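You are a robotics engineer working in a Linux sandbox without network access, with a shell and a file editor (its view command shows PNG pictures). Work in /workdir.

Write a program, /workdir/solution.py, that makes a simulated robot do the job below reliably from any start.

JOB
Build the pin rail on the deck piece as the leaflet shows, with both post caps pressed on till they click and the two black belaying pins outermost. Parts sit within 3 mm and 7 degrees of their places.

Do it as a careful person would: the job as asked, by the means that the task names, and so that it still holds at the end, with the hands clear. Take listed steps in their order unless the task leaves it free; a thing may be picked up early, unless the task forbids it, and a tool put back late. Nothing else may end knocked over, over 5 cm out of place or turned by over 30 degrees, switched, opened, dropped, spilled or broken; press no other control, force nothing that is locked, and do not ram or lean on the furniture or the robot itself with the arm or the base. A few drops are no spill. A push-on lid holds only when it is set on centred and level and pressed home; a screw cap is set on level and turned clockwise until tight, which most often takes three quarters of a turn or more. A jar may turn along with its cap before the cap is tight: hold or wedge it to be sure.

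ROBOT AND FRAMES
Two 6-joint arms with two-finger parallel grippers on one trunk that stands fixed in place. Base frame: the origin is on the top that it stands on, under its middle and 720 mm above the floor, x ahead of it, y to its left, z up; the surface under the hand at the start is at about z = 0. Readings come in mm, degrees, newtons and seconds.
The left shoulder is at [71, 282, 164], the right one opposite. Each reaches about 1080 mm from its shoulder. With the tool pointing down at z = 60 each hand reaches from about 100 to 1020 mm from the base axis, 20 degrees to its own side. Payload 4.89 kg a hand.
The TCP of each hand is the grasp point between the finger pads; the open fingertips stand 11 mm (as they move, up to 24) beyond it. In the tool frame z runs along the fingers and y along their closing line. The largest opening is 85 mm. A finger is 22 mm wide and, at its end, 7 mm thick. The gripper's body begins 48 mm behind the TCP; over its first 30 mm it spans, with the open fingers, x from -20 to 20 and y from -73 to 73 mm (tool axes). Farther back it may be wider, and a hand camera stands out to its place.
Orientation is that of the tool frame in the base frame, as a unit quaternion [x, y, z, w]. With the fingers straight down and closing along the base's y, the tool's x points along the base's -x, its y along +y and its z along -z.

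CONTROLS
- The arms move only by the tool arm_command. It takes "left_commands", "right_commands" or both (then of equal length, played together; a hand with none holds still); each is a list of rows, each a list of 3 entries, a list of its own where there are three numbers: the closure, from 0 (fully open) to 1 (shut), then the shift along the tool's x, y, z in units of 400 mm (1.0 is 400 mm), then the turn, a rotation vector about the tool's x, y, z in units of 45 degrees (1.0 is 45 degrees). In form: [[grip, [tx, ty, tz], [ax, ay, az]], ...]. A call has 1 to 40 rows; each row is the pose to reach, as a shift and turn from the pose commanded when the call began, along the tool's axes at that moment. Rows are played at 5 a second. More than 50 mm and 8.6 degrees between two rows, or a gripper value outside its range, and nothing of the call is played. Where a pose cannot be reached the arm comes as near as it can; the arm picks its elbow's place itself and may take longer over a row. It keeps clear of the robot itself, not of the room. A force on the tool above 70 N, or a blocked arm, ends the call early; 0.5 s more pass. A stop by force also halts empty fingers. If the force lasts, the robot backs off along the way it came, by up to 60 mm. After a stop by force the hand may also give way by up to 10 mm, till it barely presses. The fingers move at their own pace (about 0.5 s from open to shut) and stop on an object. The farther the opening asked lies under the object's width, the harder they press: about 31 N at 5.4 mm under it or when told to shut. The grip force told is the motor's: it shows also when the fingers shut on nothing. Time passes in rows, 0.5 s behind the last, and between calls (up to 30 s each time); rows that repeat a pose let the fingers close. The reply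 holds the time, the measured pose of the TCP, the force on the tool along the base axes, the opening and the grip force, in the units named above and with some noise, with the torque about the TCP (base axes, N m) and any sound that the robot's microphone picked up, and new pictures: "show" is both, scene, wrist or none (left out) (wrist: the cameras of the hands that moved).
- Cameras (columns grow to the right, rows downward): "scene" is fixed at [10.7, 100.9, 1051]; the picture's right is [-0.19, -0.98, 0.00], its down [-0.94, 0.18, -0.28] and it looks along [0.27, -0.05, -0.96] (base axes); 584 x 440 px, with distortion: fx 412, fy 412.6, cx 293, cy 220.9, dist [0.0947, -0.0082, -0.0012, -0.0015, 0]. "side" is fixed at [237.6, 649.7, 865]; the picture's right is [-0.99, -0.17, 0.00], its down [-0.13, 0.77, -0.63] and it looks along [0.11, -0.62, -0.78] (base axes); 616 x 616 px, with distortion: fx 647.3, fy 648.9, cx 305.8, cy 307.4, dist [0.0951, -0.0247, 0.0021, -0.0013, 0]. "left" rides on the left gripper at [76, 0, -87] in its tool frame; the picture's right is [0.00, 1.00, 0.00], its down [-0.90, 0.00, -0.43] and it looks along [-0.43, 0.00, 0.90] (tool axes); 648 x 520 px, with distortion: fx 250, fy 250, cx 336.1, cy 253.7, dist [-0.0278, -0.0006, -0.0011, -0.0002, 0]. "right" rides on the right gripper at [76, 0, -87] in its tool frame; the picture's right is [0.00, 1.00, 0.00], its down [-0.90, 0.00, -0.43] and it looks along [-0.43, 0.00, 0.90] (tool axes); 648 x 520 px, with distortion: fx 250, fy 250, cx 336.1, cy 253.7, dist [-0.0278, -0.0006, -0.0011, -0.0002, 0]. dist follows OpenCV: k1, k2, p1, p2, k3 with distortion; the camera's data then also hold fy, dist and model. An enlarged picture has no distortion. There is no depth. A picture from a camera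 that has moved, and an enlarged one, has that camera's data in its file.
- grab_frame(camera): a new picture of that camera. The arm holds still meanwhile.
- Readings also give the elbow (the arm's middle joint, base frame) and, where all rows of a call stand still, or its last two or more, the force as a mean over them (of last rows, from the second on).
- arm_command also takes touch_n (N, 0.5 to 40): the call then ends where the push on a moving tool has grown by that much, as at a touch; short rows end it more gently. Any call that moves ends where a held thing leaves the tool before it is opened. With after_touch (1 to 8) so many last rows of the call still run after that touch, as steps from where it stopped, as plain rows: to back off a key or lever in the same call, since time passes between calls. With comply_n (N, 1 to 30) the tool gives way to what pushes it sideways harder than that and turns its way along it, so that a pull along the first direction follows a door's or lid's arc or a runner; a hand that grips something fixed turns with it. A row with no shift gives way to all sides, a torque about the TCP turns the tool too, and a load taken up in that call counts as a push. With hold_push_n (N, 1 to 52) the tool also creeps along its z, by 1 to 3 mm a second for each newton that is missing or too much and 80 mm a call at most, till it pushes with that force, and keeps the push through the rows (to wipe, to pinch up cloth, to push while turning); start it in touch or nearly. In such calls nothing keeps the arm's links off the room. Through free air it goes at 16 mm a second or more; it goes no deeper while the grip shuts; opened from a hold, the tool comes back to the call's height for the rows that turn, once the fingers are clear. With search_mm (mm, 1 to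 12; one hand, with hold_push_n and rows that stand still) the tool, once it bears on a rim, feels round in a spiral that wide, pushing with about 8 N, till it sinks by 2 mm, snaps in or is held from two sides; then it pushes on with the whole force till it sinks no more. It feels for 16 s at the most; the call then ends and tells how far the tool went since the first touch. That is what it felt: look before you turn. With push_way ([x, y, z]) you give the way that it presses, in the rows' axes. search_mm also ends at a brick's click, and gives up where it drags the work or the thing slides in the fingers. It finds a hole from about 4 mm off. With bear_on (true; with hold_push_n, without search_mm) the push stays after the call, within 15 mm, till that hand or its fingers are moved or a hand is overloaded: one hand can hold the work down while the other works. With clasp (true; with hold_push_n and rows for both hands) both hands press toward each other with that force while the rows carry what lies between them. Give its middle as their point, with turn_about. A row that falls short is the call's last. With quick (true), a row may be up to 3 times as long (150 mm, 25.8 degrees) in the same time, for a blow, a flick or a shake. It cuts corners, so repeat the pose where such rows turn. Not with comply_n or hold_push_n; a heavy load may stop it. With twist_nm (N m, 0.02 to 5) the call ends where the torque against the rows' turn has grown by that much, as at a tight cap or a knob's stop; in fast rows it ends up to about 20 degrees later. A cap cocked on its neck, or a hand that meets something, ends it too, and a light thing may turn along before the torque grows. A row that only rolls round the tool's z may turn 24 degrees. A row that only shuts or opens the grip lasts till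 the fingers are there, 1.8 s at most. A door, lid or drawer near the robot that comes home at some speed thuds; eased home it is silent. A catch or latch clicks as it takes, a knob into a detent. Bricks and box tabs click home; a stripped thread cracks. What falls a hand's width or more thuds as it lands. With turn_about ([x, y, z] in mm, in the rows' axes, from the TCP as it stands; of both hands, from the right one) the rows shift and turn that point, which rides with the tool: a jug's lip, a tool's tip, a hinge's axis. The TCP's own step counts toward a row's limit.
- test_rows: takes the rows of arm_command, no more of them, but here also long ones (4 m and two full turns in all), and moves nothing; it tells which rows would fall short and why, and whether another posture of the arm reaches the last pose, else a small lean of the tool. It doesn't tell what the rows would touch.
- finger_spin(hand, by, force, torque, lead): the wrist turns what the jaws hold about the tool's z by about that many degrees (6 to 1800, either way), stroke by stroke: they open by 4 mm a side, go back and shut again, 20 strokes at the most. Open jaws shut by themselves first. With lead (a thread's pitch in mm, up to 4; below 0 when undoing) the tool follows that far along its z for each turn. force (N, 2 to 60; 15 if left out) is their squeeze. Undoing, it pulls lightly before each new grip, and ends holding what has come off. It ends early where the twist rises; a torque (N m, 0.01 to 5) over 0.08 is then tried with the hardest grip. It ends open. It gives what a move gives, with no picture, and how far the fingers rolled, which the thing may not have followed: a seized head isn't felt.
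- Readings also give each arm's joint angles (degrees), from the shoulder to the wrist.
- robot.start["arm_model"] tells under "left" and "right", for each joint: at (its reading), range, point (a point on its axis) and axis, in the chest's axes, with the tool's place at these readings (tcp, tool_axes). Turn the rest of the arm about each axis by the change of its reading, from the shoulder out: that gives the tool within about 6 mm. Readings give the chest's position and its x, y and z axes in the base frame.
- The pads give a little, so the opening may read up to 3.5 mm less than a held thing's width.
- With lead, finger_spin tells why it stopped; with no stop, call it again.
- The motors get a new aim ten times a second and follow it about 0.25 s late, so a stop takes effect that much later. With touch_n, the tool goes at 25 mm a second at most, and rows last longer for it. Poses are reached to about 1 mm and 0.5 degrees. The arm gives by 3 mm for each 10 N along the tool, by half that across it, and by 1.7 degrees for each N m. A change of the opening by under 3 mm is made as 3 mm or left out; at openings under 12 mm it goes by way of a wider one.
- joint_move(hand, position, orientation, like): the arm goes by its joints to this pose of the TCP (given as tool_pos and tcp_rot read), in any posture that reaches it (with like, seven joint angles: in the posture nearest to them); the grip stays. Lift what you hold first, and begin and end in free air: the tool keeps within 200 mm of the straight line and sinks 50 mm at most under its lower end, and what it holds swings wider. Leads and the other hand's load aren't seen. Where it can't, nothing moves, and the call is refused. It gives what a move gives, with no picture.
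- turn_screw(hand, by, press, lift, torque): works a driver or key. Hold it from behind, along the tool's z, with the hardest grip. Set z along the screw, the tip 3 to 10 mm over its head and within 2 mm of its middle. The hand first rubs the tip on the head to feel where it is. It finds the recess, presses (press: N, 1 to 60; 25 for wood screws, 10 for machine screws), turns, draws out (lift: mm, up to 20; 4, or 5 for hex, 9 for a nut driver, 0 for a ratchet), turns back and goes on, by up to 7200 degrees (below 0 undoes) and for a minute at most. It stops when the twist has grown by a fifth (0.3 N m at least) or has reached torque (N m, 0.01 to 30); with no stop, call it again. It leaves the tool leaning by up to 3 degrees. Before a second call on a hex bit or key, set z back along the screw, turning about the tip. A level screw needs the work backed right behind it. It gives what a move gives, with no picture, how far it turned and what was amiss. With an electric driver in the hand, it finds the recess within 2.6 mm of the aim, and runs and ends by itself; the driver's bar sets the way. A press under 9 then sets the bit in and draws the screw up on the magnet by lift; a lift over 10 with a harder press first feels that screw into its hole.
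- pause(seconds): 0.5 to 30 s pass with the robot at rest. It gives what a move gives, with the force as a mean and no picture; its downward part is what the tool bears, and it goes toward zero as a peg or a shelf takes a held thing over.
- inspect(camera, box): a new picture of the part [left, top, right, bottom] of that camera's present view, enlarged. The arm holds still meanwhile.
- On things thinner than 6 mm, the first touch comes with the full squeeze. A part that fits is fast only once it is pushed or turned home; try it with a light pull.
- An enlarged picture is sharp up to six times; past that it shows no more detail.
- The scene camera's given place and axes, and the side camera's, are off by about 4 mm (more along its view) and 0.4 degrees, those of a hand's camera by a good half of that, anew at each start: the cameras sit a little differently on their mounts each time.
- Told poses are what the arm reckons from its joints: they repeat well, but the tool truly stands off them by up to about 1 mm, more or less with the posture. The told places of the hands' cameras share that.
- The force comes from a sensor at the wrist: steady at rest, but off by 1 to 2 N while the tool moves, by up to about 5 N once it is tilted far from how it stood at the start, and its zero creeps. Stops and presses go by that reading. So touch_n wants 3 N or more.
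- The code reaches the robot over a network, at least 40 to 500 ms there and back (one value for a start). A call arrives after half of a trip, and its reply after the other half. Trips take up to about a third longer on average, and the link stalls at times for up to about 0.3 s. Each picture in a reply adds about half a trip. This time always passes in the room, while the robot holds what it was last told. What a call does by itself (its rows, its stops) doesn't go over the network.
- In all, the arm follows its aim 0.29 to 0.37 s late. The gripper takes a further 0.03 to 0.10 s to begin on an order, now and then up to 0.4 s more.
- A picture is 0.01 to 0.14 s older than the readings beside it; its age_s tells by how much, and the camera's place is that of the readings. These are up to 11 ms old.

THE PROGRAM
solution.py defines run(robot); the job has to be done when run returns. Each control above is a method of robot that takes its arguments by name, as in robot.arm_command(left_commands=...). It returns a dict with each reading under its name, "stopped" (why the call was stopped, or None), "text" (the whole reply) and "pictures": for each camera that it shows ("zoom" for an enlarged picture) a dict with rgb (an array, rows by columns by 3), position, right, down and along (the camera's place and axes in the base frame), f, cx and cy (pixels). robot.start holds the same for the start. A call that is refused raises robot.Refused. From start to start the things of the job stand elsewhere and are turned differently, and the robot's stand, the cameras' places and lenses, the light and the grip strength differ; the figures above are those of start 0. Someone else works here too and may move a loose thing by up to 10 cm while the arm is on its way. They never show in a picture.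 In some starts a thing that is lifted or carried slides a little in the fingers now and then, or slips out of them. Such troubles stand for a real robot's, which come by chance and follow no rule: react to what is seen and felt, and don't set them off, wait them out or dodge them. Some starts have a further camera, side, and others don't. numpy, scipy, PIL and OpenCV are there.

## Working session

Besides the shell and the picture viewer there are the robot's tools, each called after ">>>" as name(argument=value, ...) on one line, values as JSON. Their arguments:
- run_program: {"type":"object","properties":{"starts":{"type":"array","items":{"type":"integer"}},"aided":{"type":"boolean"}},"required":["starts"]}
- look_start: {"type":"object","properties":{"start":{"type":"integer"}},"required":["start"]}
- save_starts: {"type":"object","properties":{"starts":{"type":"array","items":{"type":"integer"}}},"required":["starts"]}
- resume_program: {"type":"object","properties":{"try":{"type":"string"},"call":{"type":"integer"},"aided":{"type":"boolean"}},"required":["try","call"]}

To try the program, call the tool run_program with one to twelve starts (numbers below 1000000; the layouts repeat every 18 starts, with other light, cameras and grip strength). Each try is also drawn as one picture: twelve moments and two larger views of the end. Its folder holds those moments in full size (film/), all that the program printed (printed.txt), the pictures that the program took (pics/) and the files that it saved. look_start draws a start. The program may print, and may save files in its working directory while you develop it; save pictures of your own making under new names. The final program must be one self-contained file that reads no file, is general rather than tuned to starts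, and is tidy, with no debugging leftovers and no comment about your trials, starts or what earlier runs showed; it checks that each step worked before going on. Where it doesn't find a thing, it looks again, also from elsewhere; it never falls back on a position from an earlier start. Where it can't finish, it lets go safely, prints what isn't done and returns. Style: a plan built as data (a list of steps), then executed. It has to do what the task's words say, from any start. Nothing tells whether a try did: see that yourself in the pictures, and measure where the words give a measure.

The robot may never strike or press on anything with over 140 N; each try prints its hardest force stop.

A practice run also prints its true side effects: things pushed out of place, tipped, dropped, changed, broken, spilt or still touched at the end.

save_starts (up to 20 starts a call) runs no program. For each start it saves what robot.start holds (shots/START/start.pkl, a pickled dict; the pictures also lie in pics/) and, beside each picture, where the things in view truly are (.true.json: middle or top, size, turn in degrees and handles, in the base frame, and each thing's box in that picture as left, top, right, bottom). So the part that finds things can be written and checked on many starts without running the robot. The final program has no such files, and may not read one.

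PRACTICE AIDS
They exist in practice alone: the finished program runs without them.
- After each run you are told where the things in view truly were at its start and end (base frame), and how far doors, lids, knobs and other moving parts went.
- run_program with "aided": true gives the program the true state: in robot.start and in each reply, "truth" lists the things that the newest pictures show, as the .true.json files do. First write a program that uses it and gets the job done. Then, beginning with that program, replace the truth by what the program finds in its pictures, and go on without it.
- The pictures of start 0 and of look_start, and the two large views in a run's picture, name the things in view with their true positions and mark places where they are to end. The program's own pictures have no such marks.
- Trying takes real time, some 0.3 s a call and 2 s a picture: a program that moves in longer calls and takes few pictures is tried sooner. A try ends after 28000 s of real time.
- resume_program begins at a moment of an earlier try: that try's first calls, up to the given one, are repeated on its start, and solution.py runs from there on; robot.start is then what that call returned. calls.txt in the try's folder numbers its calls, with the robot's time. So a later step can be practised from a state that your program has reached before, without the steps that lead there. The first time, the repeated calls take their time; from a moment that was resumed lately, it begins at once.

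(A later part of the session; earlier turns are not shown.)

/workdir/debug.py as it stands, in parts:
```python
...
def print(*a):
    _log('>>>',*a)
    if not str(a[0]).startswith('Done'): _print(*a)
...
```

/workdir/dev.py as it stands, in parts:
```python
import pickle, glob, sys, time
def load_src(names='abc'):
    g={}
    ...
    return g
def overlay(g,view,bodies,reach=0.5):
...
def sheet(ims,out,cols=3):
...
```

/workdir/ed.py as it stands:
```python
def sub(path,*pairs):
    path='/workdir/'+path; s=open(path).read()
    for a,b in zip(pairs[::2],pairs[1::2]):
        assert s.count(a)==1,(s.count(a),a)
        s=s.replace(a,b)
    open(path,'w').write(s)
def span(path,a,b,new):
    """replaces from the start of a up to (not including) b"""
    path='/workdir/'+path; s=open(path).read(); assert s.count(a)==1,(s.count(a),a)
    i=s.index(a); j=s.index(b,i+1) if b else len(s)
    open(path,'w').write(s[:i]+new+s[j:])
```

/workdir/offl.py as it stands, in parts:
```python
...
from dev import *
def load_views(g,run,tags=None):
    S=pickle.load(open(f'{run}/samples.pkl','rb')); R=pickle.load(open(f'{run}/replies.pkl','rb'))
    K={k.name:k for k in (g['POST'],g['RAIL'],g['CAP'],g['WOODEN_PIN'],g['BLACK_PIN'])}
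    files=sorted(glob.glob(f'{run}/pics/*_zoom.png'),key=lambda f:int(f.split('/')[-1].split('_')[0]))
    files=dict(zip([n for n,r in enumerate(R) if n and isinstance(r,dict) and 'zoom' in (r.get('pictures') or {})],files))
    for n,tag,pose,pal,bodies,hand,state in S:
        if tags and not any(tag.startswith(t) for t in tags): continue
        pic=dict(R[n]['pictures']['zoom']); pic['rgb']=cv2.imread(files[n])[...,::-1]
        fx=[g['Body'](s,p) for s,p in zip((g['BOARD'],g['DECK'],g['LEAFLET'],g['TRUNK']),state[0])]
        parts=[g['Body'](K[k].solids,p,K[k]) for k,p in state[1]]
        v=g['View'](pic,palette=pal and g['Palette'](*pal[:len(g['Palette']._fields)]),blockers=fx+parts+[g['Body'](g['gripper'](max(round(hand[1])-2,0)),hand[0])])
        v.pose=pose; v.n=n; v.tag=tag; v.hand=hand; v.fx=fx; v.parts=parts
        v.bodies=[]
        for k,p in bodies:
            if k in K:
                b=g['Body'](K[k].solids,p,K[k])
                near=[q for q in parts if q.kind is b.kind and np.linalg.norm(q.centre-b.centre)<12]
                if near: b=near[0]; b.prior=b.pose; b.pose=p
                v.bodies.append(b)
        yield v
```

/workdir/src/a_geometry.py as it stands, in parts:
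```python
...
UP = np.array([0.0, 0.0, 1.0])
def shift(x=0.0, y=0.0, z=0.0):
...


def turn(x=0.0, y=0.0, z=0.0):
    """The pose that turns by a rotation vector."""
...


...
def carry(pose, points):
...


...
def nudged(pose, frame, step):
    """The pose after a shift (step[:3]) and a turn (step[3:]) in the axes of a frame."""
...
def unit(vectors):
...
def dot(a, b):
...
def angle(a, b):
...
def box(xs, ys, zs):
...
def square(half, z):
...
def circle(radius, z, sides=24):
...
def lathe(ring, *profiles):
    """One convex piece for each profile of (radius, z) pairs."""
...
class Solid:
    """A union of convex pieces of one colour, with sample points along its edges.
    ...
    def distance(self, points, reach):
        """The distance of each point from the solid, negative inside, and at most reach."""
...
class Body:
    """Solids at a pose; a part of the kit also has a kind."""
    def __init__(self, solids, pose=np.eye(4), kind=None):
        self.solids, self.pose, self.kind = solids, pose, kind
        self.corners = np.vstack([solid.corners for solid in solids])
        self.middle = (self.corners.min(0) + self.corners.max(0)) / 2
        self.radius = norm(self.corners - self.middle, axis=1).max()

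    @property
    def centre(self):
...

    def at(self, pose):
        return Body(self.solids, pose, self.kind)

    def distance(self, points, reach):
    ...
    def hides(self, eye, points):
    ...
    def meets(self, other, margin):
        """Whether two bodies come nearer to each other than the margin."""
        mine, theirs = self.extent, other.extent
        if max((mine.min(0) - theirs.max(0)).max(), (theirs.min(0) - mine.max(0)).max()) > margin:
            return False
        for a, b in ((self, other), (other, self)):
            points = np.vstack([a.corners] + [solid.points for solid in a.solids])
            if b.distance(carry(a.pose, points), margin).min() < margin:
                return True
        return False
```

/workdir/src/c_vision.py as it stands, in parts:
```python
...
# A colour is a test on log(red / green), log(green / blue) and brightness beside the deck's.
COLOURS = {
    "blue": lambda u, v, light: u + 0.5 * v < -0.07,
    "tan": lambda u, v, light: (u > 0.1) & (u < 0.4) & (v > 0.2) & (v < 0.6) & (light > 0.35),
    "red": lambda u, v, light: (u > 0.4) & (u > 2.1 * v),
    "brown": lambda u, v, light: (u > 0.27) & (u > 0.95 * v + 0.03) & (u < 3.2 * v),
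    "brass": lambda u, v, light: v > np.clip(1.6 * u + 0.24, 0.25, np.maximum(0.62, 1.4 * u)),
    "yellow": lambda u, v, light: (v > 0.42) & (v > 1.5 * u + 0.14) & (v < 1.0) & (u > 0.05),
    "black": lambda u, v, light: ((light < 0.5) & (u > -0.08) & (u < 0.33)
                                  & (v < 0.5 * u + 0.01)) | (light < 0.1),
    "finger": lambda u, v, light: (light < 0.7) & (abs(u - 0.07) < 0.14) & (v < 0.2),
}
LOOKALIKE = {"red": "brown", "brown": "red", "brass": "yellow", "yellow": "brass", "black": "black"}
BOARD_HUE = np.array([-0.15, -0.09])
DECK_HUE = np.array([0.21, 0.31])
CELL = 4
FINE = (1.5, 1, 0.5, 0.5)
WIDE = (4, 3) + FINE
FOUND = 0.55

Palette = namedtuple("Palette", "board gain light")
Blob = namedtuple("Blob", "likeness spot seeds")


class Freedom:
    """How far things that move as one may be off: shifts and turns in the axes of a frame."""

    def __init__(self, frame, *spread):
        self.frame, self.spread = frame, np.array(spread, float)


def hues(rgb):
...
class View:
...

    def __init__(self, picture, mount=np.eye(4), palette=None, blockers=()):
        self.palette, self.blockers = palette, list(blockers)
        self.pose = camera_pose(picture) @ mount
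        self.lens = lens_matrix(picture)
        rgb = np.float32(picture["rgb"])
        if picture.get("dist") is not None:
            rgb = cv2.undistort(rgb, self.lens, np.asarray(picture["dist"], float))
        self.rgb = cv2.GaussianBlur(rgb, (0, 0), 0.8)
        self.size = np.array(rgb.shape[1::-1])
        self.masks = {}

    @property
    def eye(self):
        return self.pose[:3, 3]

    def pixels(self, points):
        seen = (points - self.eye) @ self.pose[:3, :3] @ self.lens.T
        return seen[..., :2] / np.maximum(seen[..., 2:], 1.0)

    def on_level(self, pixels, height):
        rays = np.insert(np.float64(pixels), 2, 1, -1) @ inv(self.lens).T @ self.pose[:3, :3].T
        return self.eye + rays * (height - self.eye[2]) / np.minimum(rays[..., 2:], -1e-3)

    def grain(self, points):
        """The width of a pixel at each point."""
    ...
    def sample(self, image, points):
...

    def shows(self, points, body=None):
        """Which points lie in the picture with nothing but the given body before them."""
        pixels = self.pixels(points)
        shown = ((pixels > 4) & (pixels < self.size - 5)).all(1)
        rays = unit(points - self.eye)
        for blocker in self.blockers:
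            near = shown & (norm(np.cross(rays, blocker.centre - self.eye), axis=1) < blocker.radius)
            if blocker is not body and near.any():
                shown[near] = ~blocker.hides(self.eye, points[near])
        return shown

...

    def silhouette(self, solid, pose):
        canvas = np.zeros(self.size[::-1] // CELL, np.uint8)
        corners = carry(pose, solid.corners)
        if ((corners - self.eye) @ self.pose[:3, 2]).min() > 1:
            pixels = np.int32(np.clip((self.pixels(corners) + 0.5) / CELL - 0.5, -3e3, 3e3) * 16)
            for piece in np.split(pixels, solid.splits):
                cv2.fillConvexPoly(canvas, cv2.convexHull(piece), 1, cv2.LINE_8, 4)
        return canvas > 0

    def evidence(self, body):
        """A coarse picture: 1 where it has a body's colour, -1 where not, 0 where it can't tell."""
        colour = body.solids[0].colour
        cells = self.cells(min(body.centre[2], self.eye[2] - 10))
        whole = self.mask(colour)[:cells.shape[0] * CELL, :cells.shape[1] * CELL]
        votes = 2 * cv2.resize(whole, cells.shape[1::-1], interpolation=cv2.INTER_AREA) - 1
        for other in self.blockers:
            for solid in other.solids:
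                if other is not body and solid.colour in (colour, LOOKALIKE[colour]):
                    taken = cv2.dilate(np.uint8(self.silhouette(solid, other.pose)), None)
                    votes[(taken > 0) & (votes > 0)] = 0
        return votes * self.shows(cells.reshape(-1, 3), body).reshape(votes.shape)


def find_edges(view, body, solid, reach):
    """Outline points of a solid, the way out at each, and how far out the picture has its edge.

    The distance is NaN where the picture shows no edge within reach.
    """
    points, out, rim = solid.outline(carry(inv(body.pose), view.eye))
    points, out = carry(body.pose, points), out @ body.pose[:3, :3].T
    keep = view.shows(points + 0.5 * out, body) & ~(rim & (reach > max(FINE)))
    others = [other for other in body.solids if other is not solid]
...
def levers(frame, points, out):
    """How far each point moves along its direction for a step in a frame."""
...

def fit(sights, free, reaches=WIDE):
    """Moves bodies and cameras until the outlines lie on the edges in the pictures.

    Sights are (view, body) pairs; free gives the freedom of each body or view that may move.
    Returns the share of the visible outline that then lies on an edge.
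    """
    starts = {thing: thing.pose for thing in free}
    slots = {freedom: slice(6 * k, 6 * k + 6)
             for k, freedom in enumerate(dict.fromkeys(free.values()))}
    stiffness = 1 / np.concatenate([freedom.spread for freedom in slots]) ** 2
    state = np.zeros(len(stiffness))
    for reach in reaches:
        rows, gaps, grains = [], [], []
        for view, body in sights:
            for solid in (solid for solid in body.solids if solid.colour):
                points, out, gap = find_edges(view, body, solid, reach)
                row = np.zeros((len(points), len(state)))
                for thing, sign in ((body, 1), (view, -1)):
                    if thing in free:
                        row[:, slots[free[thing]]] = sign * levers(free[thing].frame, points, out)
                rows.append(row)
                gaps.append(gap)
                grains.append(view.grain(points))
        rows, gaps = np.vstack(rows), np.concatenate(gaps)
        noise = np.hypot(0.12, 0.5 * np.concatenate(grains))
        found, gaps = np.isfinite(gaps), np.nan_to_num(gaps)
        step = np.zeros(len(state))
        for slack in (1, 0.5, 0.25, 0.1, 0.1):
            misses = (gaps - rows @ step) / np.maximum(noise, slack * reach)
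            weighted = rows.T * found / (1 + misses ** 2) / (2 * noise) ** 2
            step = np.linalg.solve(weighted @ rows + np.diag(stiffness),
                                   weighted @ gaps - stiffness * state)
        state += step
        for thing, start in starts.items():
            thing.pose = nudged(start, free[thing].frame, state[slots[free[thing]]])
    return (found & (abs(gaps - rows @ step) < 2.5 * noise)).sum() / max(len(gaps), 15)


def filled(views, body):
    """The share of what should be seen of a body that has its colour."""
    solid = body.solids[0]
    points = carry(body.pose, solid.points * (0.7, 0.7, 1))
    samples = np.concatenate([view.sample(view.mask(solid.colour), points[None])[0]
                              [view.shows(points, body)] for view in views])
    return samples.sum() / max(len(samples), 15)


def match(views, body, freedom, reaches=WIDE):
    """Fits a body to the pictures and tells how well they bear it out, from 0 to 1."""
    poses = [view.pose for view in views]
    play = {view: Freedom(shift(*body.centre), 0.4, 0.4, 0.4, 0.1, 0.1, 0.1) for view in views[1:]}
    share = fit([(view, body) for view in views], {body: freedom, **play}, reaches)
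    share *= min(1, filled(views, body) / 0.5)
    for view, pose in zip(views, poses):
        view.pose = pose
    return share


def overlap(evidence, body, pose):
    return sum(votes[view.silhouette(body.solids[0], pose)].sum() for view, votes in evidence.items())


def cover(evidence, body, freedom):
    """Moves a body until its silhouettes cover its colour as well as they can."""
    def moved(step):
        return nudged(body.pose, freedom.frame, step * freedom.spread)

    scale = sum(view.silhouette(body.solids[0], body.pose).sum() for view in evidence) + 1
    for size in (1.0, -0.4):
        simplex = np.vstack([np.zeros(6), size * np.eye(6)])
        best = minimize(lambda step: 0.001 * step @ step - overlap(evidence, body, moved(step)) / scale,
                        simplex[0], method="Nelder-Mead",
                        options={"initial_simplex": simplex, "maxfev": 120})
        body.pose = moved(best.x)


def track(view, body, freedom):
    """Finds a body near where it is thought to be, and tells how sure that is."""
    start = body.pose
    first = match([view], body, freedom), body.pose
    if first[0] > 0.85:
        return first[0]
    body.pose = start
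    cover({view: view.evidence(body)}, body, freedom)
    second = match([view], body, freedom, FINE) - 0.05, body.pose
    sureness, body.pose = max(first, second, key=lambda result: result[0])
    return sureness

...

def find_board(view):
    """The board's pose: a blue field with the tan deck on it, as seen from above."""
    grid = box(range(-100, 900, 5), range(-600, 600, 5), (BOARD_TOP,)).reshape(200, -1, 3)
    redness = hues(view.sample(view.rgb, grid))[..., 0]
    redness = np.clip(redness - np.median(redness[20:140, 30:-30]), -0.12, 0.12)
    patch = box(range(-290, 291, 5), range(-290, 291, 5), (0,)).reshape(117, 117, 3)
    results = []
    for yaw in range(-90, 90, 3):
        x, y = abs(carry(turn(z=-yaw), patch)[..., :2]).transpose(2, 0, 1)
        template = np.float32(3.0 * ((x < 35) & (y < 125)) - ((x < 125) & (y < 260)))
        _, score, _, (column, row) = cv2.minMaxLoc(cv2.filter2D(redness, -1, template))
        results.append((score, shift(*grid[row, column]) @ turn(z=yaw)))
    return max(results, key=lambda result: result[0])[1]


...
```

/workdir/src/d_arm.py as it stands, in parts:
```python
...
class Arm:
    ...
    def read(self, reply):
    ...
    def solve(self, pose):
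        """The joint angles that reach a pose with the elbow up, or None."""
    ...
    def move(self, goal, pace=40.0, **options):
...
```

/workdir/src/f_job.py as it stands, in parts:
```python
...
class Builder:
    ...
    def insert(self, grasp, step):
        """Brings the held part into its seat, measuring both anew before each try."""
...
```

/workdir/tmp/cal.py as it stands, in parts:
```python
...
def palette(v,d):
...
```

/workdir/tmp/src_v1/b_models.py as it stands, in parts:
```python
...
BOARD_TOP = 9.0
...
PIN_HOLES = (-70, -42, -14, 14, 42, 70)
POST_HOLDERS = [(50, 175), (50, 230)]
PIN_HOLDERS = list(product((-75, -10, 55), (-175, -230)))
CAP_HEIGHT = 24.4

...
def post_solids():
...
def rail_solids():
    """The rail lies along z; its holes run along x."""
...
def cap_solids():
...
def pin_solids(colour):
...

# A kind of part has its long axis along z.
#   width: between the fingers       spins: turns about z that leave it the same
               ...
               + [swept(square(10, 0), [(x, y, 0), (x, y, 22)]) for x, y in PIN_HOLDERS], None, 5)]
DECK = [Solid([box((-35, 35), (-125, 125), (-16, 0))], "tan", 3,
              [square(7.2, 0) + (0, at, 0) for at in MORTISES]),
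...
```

View /workdir/tmp/m.jpg

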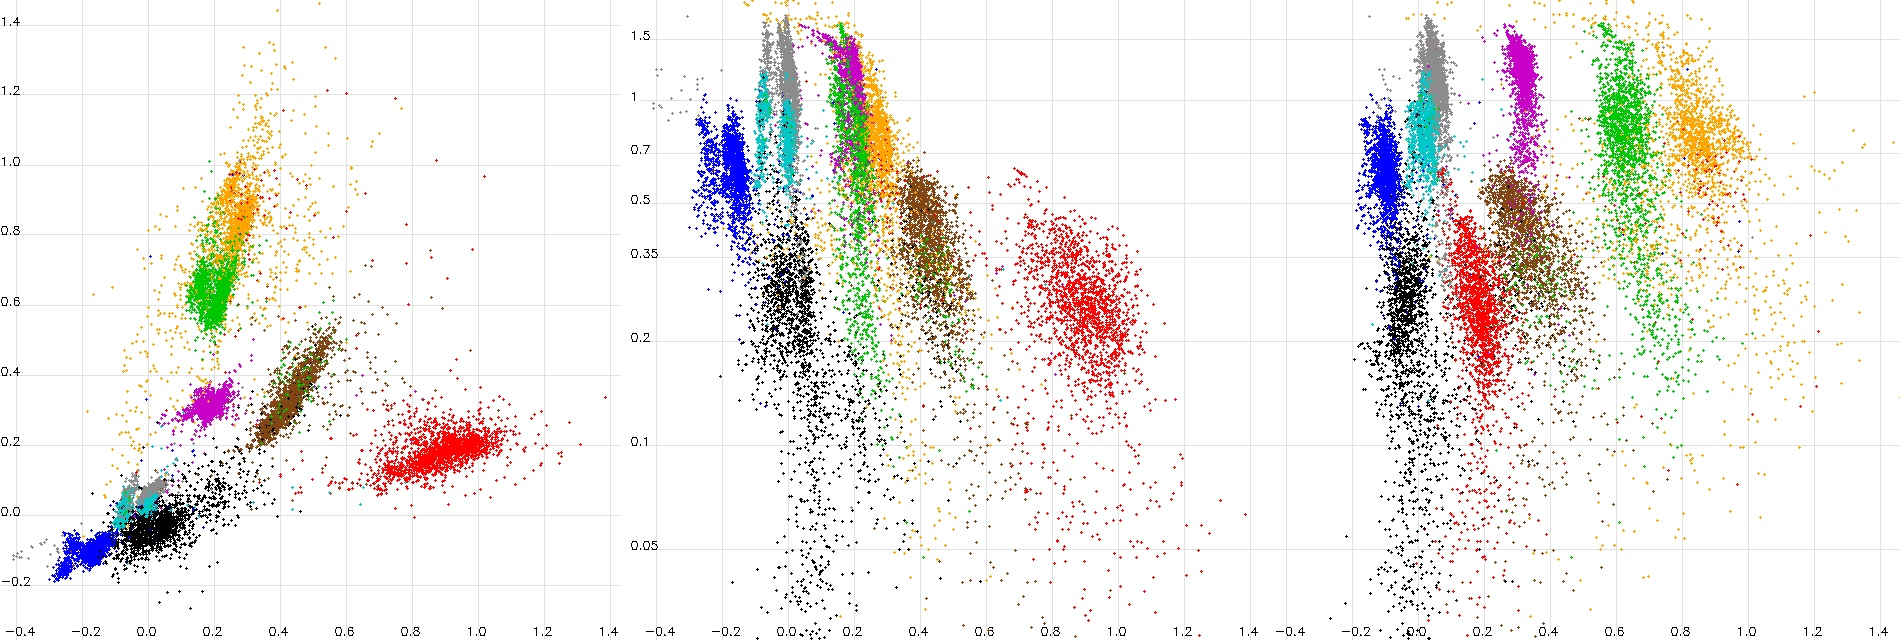

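```bash
cd /workdir && cat > tmp/pal.py <<'EOF'
import sys; sys.path.insert(0,'/workdir')
from offl import *
g=load_src('abc'); globals().update({k:v for k,v in g.items() if not k.startswith('__')})
np.set_printoptions(precision=2,suppress=True,linewidth=200,sign=' ',floatmode='fixed')
D=pickle.load(open('tmp/col.pkl','rb')); ims=[]
for run in sorted(glob.glob('runs/013_start*'))+['runs/012_start2']:
    for v in load_views(g,run,['caldeck']):
        B=v.fx[0]
        p=carry(B.pose,np.vstack([square(7,22.2)+(x,y,0) for x,y in PIN_HOLDERS]+[circle(7.5,22.2)+(x,y,0) for x,y in PIN_HOLDERS]))
        s=v.shows(p,B); h=hues(v.sample(v.rgb,p[None,s])[0]) if s.any() else np.zeros((1,2))
        tan=np.median(v.sample(v.rgb,carry(v.fx[1].pose,box(range(-24,25,4),range(-80,81,10),(0,)))[None])[0],0)
        print(run[5:],v.n,'board',v.palette.board,'tan',hues(tan),tan.round(),'gain %.2f'%v.palette.gain,'holder',s.sum(),np.median(h,0))
        if run.endswith(('t1','t5')): ims.append(np.uint8(v.rgb[...,::-1]))
    print('      ',*[f"{n} {np.median(np.vstack([x[3] for x in D[n] if x[0]==run[5:] and x[1]<75] or [np.zeros((1,3))]),0)[:2]}" for n in ('table','blue','tan','red','brown')])
sheet(ims,'tmp/m.jpg')
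EOF
python3 tmp/pal.py
```

```text
013_start0 5 board [-0.09 -0.03] tan [ 0.25  0.37] [ 193.00  149.00  102.00] gain 1.03 holder 86 [ 0.06  0.08]
       table [ 0.01  0.04] blue [-0.16 -0.10] tan [ 0.20  0.32] red [ 0.92  0.20] brown [ 0.44  0.32]
013_start1 5 board [-0.01  0.05] tan [ 0.26  0.41] [ 174.00  133.00   87.00] gain 1.17 holder 95 [ 0.02  0.08]
       table [-0.07  0.01] blue [-0.25 -0.15] tan [ 0.13  0.30] red [ 0.92  0.18] brown [ 0.42  0.32]
013_start14 5 board [-0.07 -0.07] tan [ 0.25  0.33] [ 188.00  146.00  104.00] gain 1.05 holder 79 [ 0.06  0.04]
       table [ 0.01  0.06] blue [-0.17 -0.11] tan [ 0.19  0.31] red [ 0.92  0.19] brown [ 0.42  0.29]
013_start3 5 board [-0.11 -0.07] tan [ 0.25  0.35] [ 155.00  120.00   84.00] gain 0.98 holder 75 [ 0.04  0.05]
       table [ 0.00  0.05] blue [-0.15 -0.10] tan [ 0.19  0.30] red [ 0.86  0.17] brown [ 0.40  0.28]
013_start4 5 board [-0.06 -0.04] tan [ 0.30  0.33] [ 146.00  108.00   76.00] gain 1.04 holder 84 [ 0.08  0.05]
       table [-0.00  0.02] blue [-0.16 -0.12] tan [ 0.21  0.32] red [ 0.93  0.18] brown [ 0.43  0.28]
013_start5 5 board [-0.08 -0.00] tan [ 0.27  0.40] [ 132.00  100.00   66.00] gain 1.01 holder 86 [ 0.04  0.11]
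013_start5 141 board [ 0.03  0.01] tan [ 0.34  0.42] [ 160.00  112.00   73.00] gain 1.07 holder 67 [ 0.10  0.12]
       table [-0.02  0.05] blue [-0.19 -0.10] tan [ 0.19  0.33] red [ 0.89  0.21] brown [ 0.41  0.33]
013_start6 5 board [-0.07 -0.05] tan [ 0.28  0.35] [ 160.00  119.00   83.00] gain 1.01 holder 91 [ 0.06  0.04]
013_start6 897 board [-0.06 -0.05] tan [ 0.30  0.36] [ 144.00  105.00   72.00] gain 0.97 holder 75 [ 0.07  0.06]
       table [-0.00  0.03] blue [-0.15 -0.10] tan [ 0.00  0.00] red [ 0.00  0.00] brown [ 0.00  0.00]
013_start7 5 board [-0.11 -0.06] tan [ 0.24  0.34] [ 196.00  153.00  107.00] gain 1.00 holder 86 [ 0.04  0.07]
       table [ 0.01  0.05] blue [-0.15 -0.09] tan [ 0.20  0.31] red [ 0.88  0.19] brown [ 0.40  0.28]
012_start2 5 board [-0.11 -0.08] tan [ 0.23  0.32] [ 151.00  119.00   86.00] gain 1.04 holder 85 [-0.07 -0.06]
012_start2 83 board [-0.09 -0.05] tan [ 0.28  0.37] [ 171.00  129.00   88.00] gain 0.97 holder 75 [ 0.05  0.05]
       table [-0.00  0.04] blue [-0.17 -0.11] tan [ 0.21  0.33] red [ 0.90  0.18] brown [ 0.42  0.31]
```

View /workdir/tmp/m.jpg

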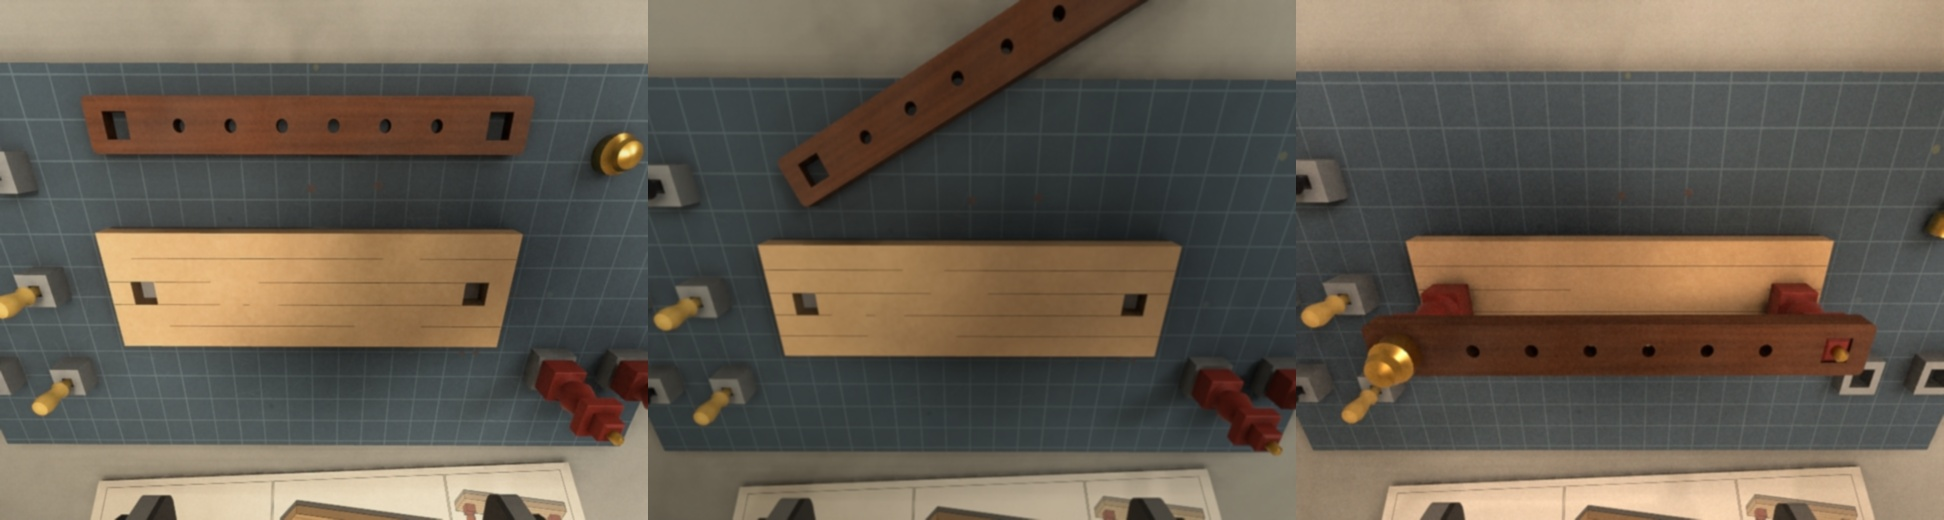

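```bash
cd /workdir && cp -r src tmp/src_v2 && python3 - <<'EOF'
from ed import *
# ---------------- geometry
sub('src/a_geometry.py',
'''        self.radius = norm(self.corners - self.middle, axis=1).max()
''','''        self.radius = norm(self.corners - self.middle, axis=1).max()
        self.ends = box((0,), (0,), (self.corners[:, 2].min(), self.corners[:, 2].max()))
''',
'''    def at(self, pose):''','''    @property
    def points(self):
        return carry(self.pose, np.vstack([self.corners] + [solid.points for solid in self.solids]))

    def at(self, pose):''',
'''        for a, b in ((self, other), (other, self)):
            points = np.vstack([a.corners] + [solid.points for solid in a.solids])
            if b.distance(carry(a.pose, points), margin).min() < margin:
                return True
        return False
''','''        return any(a.distance(b.points, margin).min() < margin
                   for a, b in ((other, self), (self, other)))
''')
# ---------------- models
sub('src/b_models.py',
'''POST_HOLDERS = [(50, 175), (50, 230)]
PIN_HOLDERS = list(product((-75, -10, 55), (-175, -230)))
''','')
span('src/b_models.py','# A kind of part has its long axis','DECK = [',
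'''def holders(spots, half, height, bore):
    """The sockets on the board in which parts stand upright."""
    solid = Solid(lathe(square, [(half, 0), (half, height)]), "grey", holes=[square(bore, height)])
    return [Body([solid], shift(x, y)) for x, y in spots]


# A kind of part has its long axis along z.
#   spins and flips: the turns about z and about x that leave it the same
#   grips: where along z it is held for seating, and depth: how far from the fingertips
#   entry: how far above its seat it first touches, and push: the force in N that ends its descent
Kind = namedtuple("Kind", "name solids spins flips grips depth entry push holders")
ROUND = range(0, 360, 30)
POST = Kind("post", post_solids(), (0, 90, 180, 270), (0,), (75,), 19, 15, 12,
            holders([(50, 175), (50, 230)], 13, 12, 7.3))
RAIL = Kind("rail", rail_solids(), (0, 180), (0, 180), (0, 12, -12, 25, -25, 38, -38, 55, -55),
            5, 22, 8, [])
CAP = Kind("cap", cap_solids(), ROUND, (0,), (6, 9), 4, 6, 6, [])
WOODEN_PIN = Kind("wooden pin", pin_solids("yellow"), ROUND, (0,), (52,), 13, 32, 4,
                  holders(product((-75, -10, 55), (-175, -230)), 10, 22, 3.3))
BLACK_PIN = WOODEN_PIN._replace(name="black pin", solids=pin_solids("black"))

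BOARD = [Solid([box((-125, 125), (-260, 260), (-0.5, 0))], "blue", 8),
         Solid([box((-125, 125), (-260, 260), (-BOARD_TOP, -0.5))]
               + [holder.extent for holder in POST.holders + WOODEN_PIN.holders], None, 5)]
''')
# ---------------- vision
span('src/c_vision.py','COLOURS = {','class Freedom',
'''COLOURS = {
    "blue": lambda u, v, light: u + 0.5 * v < -0.07,
    "grey": lambda u, v, light: (abs(u) < 0.08) & (abs(v - 0.04) < 0.08) & (light > 0.3),
    "tan": lambda u, v, light: (u > 0.07) & (u < 0.33) & (v > 0.2) & (v < 0.48) & (light > 0.35),
    "red": lambda u, v, light: (u > 0.45) & (u > 2.1 * v),
    "brown": lambda u, v, light: (u > 0.27) & (u > np.minimum(v + 0.03, 0.6 * v + 0.15))
                                 & (u < 2.5 * v),
    "brass": lambda u, v, light: v > np.clip(1.6 * u + 0.28, 0.25, np.maximum(0.62, 1.4 * u)),
    "yellow": lambda u, v, light: (v > np.clip(1.5 * u + 0.14, 0.44, 0.7)) & (v < 1) & (u > 0.03)
                                  & (u < 0.5),
    "black": lambda u, v, light: (light < 0.5) & (u > -0.1) & (u < 0.36)
                                 & (v < 0.5 * u + np.where(light < 0.2, 0.12, 0.015)),
    "finger": lambda u, v, light: (light < 0.7) & (abs(u - 0.06) < 0.14) & (v < 0.2),
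}
LOOKALIKE = {"red": "brown", "brown": "red", "brass": "yellow", "yellow": "brass"}
DECK_HUE = np.array([0.2, 0.31])
CELL = 4
FINE = (1.5, 1, 0.5, 0.5)
WIDE = (4, 3) + FINE
EDGE_BIAS = 0.25
FOUND = 0.55

Blob = namedtuple("Blob", "likeness spot heading")


''')
sub('src/c_vision.py',
'''mount=np.eye(4), palette=None, blockers=()):
        self.palette, self.blockers = palette, list(blockers)''','''mount=np.eye(4), tan=None, blockers=()):
        self.tan, self.blockers = tan, list(blockers)''',
'''    def on_level(self, pixels, height):
        rays = np.insert(np.float64(pixels), 2, 1, -1) @ inv(self.lens).T @ self.pose[:3, :3].T
        return self.eye + rays * (height - self.eye[2]) / np.minimum(rays[..., 2:], -1e-3)

''','')
span('src/c_vision.py','    def shows(self','    def silhouette',
'''    def shows(self, points, *bodies):
        """Which points lie in the picture with nothing but the given bodies before them."""
        pixels = self.pixels(points)
        shown = ((pixels > 4) & (pixels < self.size - 5)).all(1)
        rays = unit(points - self.eye)
        for blocker in self.blockers:
            misses = norm(np.cross(rays, blocker.centre - self.eye), axis=1)
            near = shown & (misses < blocker.radius)
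            if blocker not in bodies and near.any():
                shown[near] = ~blocker.hides(self.eye, points[near])
        return shown

    def read_tan(self, deck):
        """Takes this camera's brightness and colour cast from the deck."""
        points = carry(deck.pose, box(range(-24, 25, 4), range(-80, 81, 10), (0,)))
        points = points[self.shows(points)] if self.shows(points).any() else points
        self.tan, self.masks = np.median(self.sample(self.rgb, points[None])[0], 0) + 1e-3, {}
        return self.tan

    def mask(self, colour):
        if colour not in self.masks:
            u, v = (hues(self.rgb) - hues(self.tan) + DECK_HUE).transpose(2, 0, 1)
            self.masks[colour] = np.float32(COLOURS[colour](u, v, self.rgb[..., 1] / self.tan[1]))
        return self.masks[colour]

    def cells(self, point, normal):
        """Where the middles of the coarse picture's cells meet a plane."""
        columns, rows = (np.arange(count) * CELL + (CELL - 1) / 2 for count in self.size // CELL)
        pixels = np.insert(np.stack(np.meshgrid(columns, rows), -1), 2, 1, -1)
        rays = pixels @ inv(self.lens).T @ self.pose[:3, :3].T
        depths = dot(point - self.eye, normal) / np.maximum(rays @ normal, 1e-3)
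        return self.eye + rays * depths[..., None]

''')
span('src/c_vision.py','    def evidence(self','def find_edges',
'''    def evidence(self, body, normal):
        """A coarse picture: 1 where it has a body's colour, -1 where not, 0 where it can't tell."""
        colour, cells = body.solids[0].colour, self.cells(body.centre, normal)
        whole = self.mask(colour)[:cells.shape[0] * CELL, :cells.shape[1] * CELL]
        votes = 2 * cv2.resize(whole, cells.shape[1::-1], interpolation=cv2.INTER_AREA) - 1
        coloured = [other for other in self.blockers if other.solids[0].colour]
        for other in coloured:
            for solid in other.solids:
                if other is not body and solid.colour in (colour, LOOKALIKE.get(colour, colour)):
                    taken = cv2.dilate(np.uint8(self.silhouette(solid, other.pose)), None)
                    votes[(taken > 0) & (votes > 0)] = 0
        for chosen, bodies in ((votes > 0, coloured), (votes < 0, [body])):
            votes[chosen] *= self.shows(cells[chosen], *bodies)
        return votes


''')
span('src/c_vision.py','def fit(sights','def filled',
'''def fit(sights, free, reaches=WIDE):
    """Moves bodies and cameras until the outlines lie on the edges in the pictures.

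    Sights are (view, body) pairs; free gives the freedom of each body or view that may move.
    In each sight the body may also look a little thicker or thinner than it is.
    Returns the share of the visible outline that then lies on an edge.
    """
    starts = {thing: thing.pose for thing in free}
    slots = {freedom: len(sights) + 6 * k + np.arange(6)
             for k, freedom in enumerate(dict.fromkeys(free.values()))}
    spreads = np.concatenate([[EDGE_BIAS] * len(sights)] + [freedom.spread for freedom in slots])
    state = np.zeros(len(spreads))
    for reach in reaches:
        rows, gaps, grains = [], [], []
        for k, (view, body) in enumerate(sights):
            for solid in (solid for solid in body.solids if solid.colour):
                points, out, gap = find_edges(view, body, solid, reach)
                row = np.zeros((len(points), len(state)))
                row[:, k] = 1
                for thing, sign in ((body, 1), (view, -1)):
                    if thing in free:
                        row[:, slots[free[thing]]] = sign * levers(free[thing].frame, points, out)
                rows.append(row)
                gaps.append(gap)
                grains.append(view.grain(points))
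        rows, gaps = np.vstack(rows), np.concatenate(gaps)
        noise = np.hypot(0.12, 0.5 * np.concatenate(grains))
        found, gaps = np.isfinite(gaps), np.nan_to_num(gaps)
        step = np.zeros(len(state))
        for slack in (1, 0.5, 0.25, 0.1, 0.1):
            misses = (gaps - rows @ step) / np.maximum(noise, slack * reach)
            weighted = rows.T * found / (1 + misses ** 2) / (2 * noise) ** 2
            step = np.linalg.solve(weighted @ rows + np.diag(spreads ** -2),
                                   weighted @ gaps - state / spreads ** 2)
        state[len(sights):] += step[len(sights):]
        for thing, start in starts.items():
            thing.pose = nudged(start, free[thing].frame, state[slots[free[thing]]])
    return (found & (abs(gaps - rows @ step) < 2.5 * noise)).sum() / max(len(gaps), 15)


''')
span('src/c_vision.py','def match(views','def find_board',
'''def match(views, body, freedom, reaches=WIDE):
    """Fits a body to the pictures and tells how well they bear it out, from 0 to 1."""
    poses = [view.pose for view in views]
    play = dict.fromkeys(views[1:], Freedom(shift(*body.centre), 0.3, 0.3, 0.3, 0.1, 0.1, 0.1))
    share = fit([(view, body) for view in views], {body: freedom, **play}, reaches)
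    share *= min(1, filled(views, body) / 0.5)
    for view, pose in zip(views, poses):
        view.pose = pose
    return share


class Search:
    """A search for a body in pictures, from guesses that may be far off."""

    def __init__(self, views, body):
        self.views, self.body, self.finds = views, body, [(0, 0, body.pose)]
        self.evidence = {view: view.evidence(body, view.pose[:3, 2]) for view in views}

    def overlap(self, pose):
        """How well the body's silhouettes at a pose cover its colour."""
        return sum(votes[view.silhouette(self.body.solids[0], pose)].sum()
                   for view, votes in self.evidence.items())

    def improve(self, pose, freedom):
        """A pose nearby at which the silhouettes cover the colour better."""
        def loss(step):
            moved = nudged(pose, freedom.frame, step * freedom.spread)
            return 0.001 * step @ step - self.overlap(moved) / area

        area = sum(view.silhouette(self.body.solids[0], pose).sum() for view in self.views) + 1
        best = np.zeros(6)
        for size in (1.0, -0.5):
            options = {"initial_simplex": best + size * np.eye(7, 6, -1), "maxfev": 150}
            best = minimize(loss, best, method="Nelder-Mead", options=options).x
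        return nudged(pose, freedom.frame, best * freedom.spread)

    def try_out(self, pose, freedom, trust=1.0):
        self.body.pose = pose
        sureness = match(self.views, self.body, freedom)
        self.finds.append((trust * sureness ** 2 * self.overlap(self.body.pose), sureness,
                           self.body.pose))

    def conclude(self):
        """Leaves the body at the best find and tells how sure that is."""
        _, sureness, self.body.pose = max(self.finds, key=lambda find: find[0])
        return sureness


def track(views, body, freedom, *ranges):
    """Finds a body where it is thought to be, or at steps away from there, in six ranges."""
    search, start = Search(views, body), body.pose
    guesses = [nudged(start, freedom.frame, step) for step in product(*ranges)] if ranges else [start]
    search.try_out(start, freedom, 1.15)
    for guess in sorted(guesses, key=search.overlap)[-3:]:
        search.try_out(search.improve(guess, freedom), freedom)
    return search.conclude()


def find_held(views, part, hand):
    """Finds a part that may have slid or turned between the fingers of a hand."""
    return track(views, part, Freedom(hand @ shift(z=12), 2, 0.5, 2, 1, 3, 1), range(-30, 31, 6),
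                 [0], range(-48, 13, 6), [0], range(-60, 61, 15), [0])


def resting(part, heading):
    """Poses about its middle in which a part may stand, or lie more or less along a heading."""
    ways = [(yaw, 0, 0) for yaw in range(0, 360, 45)]
    ways += product((0, 180), (-35, -15, 15, 35), (0,))
    ways += product((0, 180), (0,), part.radius * np.array([-0.6, -0.3, 0.3, 0.6]))
    lying = [turn(z=heading + yaw) @ turn(y=90 + pitch) @ shift(z=along)
             for yaw, pitch, along in ways]
    return [pose @ shift(*-part.middle) for pose in [np.eye(4)] + lying]


def blobs(view, kind, height=20):
    """Patches of colour that may be a part of this kind at about this height."""
    part = Body(kind.solids, kind=kind)
    part.pose = shift(z=height - part.middle[2])
    votes, cells = view.evidence(part, -UP), view.cells(part.centre, -UP)
    count, labels = cv2.connectedComponents(cv2.dilate(np.uint8(votes > 0), None))
    side = np.ptp(part.corners, axis=0)[1:].prod()
    for label in range(1, count):
        patch = (labels == label) & (votes > 0)
        spot, size = cells[patch].mean(0), patch.sum()
        if size > 2 and 0.12 < size * (CELL * view.grain(spot)) ** 2 / side < 3:
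            x, y = np.linalg.eigh(np.cov(cells[patch][:, :2].T))[1][:, 1]
            heading = np.degrees(np.arctan2(y, x))
            best = max(votes[view.silhouette(kind.solids[0], shift(*spot) @ pose)].sum()
                       for pose in resting(part, heading))
            yield Blob(best / size, spot, heading)


def locate(views, kind, near):
    """The part of this kind that two pictures show near a point, or None."""
    part = Body(kind.solids, kind=kind)
    part.pose = shift(*near - part.middle)
    search, guesses = Search(views, part), []
    for view in views:
        found = sorted(blobs(view, kind, near[2]),
                       key=lambda blob: norm(blob.spot - near) - 50 * blob.likeness)
        for blob, height in product(found[:2], range(5, 130, 8)):
            spot = view.eye + (blob.spot - view.eye) * (height - view.eye[2]) / (near - view.eye)[2]
            guesses.append([shift(*spot) @ pose for pose in resting(part, blob.heading)])
    if not guesses:
        return None
    upright, *lying = (max(poses, key=search.overlap) for poses in zip(*guesses))
    for guess, lean in [(upright, 1)] + [(pose, 8) for pose in sorted(lying, key=search.overlap)[-4:]]:
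        frame = guess @ shift(*part.middle)
        rough = search.improve(guess, Freedom(frame, 4, 4, 3 + part.radius / 10, lean, lean, 1))
        for spin in (0,) if kind.spins is ROUND else range(0, kind.spins[1], 15):
            frame = rough @ shift(*part.middle)
            search.try_out(rough @ turn(z=spin), Freedom(frame, 3, 3, 3, lean / 2, lean / 2, 6))
    return part if search.conclude() > FOUND else None


''')
sub('offl.py',"palette=pal and g['Palette'](*pal[:len(g['Palette']._fields)]),","tan=None,",
"        v.bodies=[]\n","""        v.tan=pal if isinstance(pal,np.ndarray) else tans.get(tuple(pal[0]))
        if tag=='caldeck' and v.tan is None: tans[tuple(pal[0])]=v.read_tan(fx[1])
        if tags and not any(tag.startswith(t) for t in tags): continue
        v.truth=R[n].get('truth') or []
        v.bodies=[]
""","""        if tags and not any(tag.startswith(t) for t in tags): continue
        pic=""","""        if tags and tag!='caldeck' and not any(tag.startswith(t) for t in tags): continue
        if calls and tag!='caldeck' and n not in calls: continue
        pic=""","tags=None):\n","tags=None,calls=None):\n    tans={}\n")
EOF
cat > tmp/t_locate.py <<'EOF'
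import sys; sys.path.insert(0,'/workdir')
from offl import *
import re
g=load_src('abc'); globals().update({k:v for k,v in g.items() if not k.startswith('__')})
np.set_printoptions(precision=1,suppress=True,linewidth=200)
K={k.name:k for k in (POST,RAIL,CAP,WOODEN_PIN,BLACK_PIN)}; TN={'post':'bitt post','rail':'pin rail','cap':'post cap','wooden pin':'wooden belaying pin','black pin':'iron belaying pin'}
ims=[]; E={}
for run in sorted(sum([glob.glob('runs/'+p) for p in sys.argv[1:]],[])):
    V=list(load_views(g,run,['locate'])); nears={int(m[1]):np.array(m[2].split(),float) for m in re.finditer(r'\[(\d+) \d+s\] locate [a-z ]+\[([^\]]*)\]',open(run+'/log.txt').read())}
    seen=[]
    for a,b in zip(V[::2],V[1::2]):
        k=K[' '.join(a.tag.split()[1:-1])]; near=nears[b.n]
        if any(norm(a.eye-x)<15 and norm(b.eye-y)<15 for x,y in seen): continue
        seen.append((a.eye,b.eye))
        t=time.time(); p=locate([a,b],k,near); t=time.time()-t
        T=[x for x in a.truth+b.truth if x['name']==TN[k.name] and all(norm(q.centre-x['centre'])>5 for q in a.parts)]
        T=T and min(T,key=lambda x:norm(x['centre']-(p.centre if p else near)))
        if p and T:
            e=p.centre-T['centre']; q=match([a,b],p.at(p.pose),Freedom(p.pose,.1,.1,.1,.1,.1,.1),FINE)
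            tilt=angle(p.pose[:3,0 if k is RAIL else 2],UP); dt=min(abs(tilt-T['tilt']),abs(180-tilt-T['tilt'])) if k is RAIL else tilt-T['tilt']
            E.setdefault(k.name,[]).append([*e,dt,q*10,t]); bad=norm(e)>2.2 or abs(dt)>5
        else: bad=bool(p) or bool(T and norm(T['centre']-near)<60)
        if bad: print(run[5:],b.n,k.name,near,(e,round(dt),round(q,2)) if p and T else (p and p.centre),T and (T['centre'],T['tilt'])); ims+=[overlay(g,v,[p] if p else []) for v in (a,b)]
for k,e in E.items(): print(k,len(e),'mean',np.mean(e,0),'sd',np.std(e,0),'min q',np.min(e,0)[4].round(1))
if ims: sheet(ims[:12],'tmp/m.jpg',4)
EOF
python3 tmp/t_locate.py '013_start*' 012_start2 012_start5
```

```text
013_start1 30 cap [256. 125.  20.] (array([  2.8,   1.1, -11.8]), 165, np.float64(0.88)) ([256.0, 125.0, 21.0], 0)
013_start14 25 cap [201. 331.  20.] (array([ 0.1, -0.1, -2.3]), 1, np.float64(0.88)) ([201.0, 334.0, 12.0], 0)
013_start14 31 cap [277. 287.  20.] (array([  2.8,   0.5, -11.3]), 164, np.float64(0.86)) ([277.0, 287.0, 21.0], 0)
013_start3 30 cap [223. 189.  20.] (array([ -1.1,   2.5, -12.3]), 164, np.float64(0.89)) ([225.0, 190.0, 21.0], 0)
013_start4 24 cap [335. 227.  20.] (array([  2.6,   0.9, -12.5]), 164, np.float64(0.85)) ([337.0, 228.0, 21.0], 0)
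013_start5 30 cap [256. 188.  20.] (array([  2.5,   0.9, -11.8]), 164, np.float64(0.89)) ([258.0, 189.0, 21.0], 0)
013_start5 696 wooden pin [401.  12.  20.] (array([-2.2,  1.3,  7.3]), -6, np.float64(0.83)) ([331.0, -8.0, 117.0], 6)
013_start5 722 wooden pin [ 297. -192.   20.] (array([ -34.8, -183.3, -105. ]), -2, np.float64(0.78)) ([332.0, -9.0, 113.0], 3)
013_start7 30 cap [299. 274.  20.] (array([  2.5,  -0. , -12.4]), 164, np.float64(0.87)) ([300.0, 275.0, 21.0], 0)
rail 13 mean [-0.4 -0.1 -0.4  0.8  9.9  2.8] sd [0.5 0.3 0.5 0.8 0.1 0.1] min q 9.5
cap 23 mean [ 0.5  0.2 -4.1 42.6  8.9  0.7] sd [ 1.2  0.8  4.7 72.2  0.4  0. ] min q 8.2
wooden pin 6 mean [ -6.1 -30.1 -16.2  -1.2   9.2   0.8] sd [12.9 68.5 39.8  2.4  0.9  0. ] min q 7.8
post 4 mean [-0.  -0.2 -0.8  0.2  9.4  2.5] sd [0.6 0.4 0.3 0.2 0.2 0.2] min q 9.2
black pin 2 mean [0.  0.1 0.3 0.5 9.7 0.8] sd [0.2 0.1 0.3 0.  0.1 0. ] min q 9.6
```

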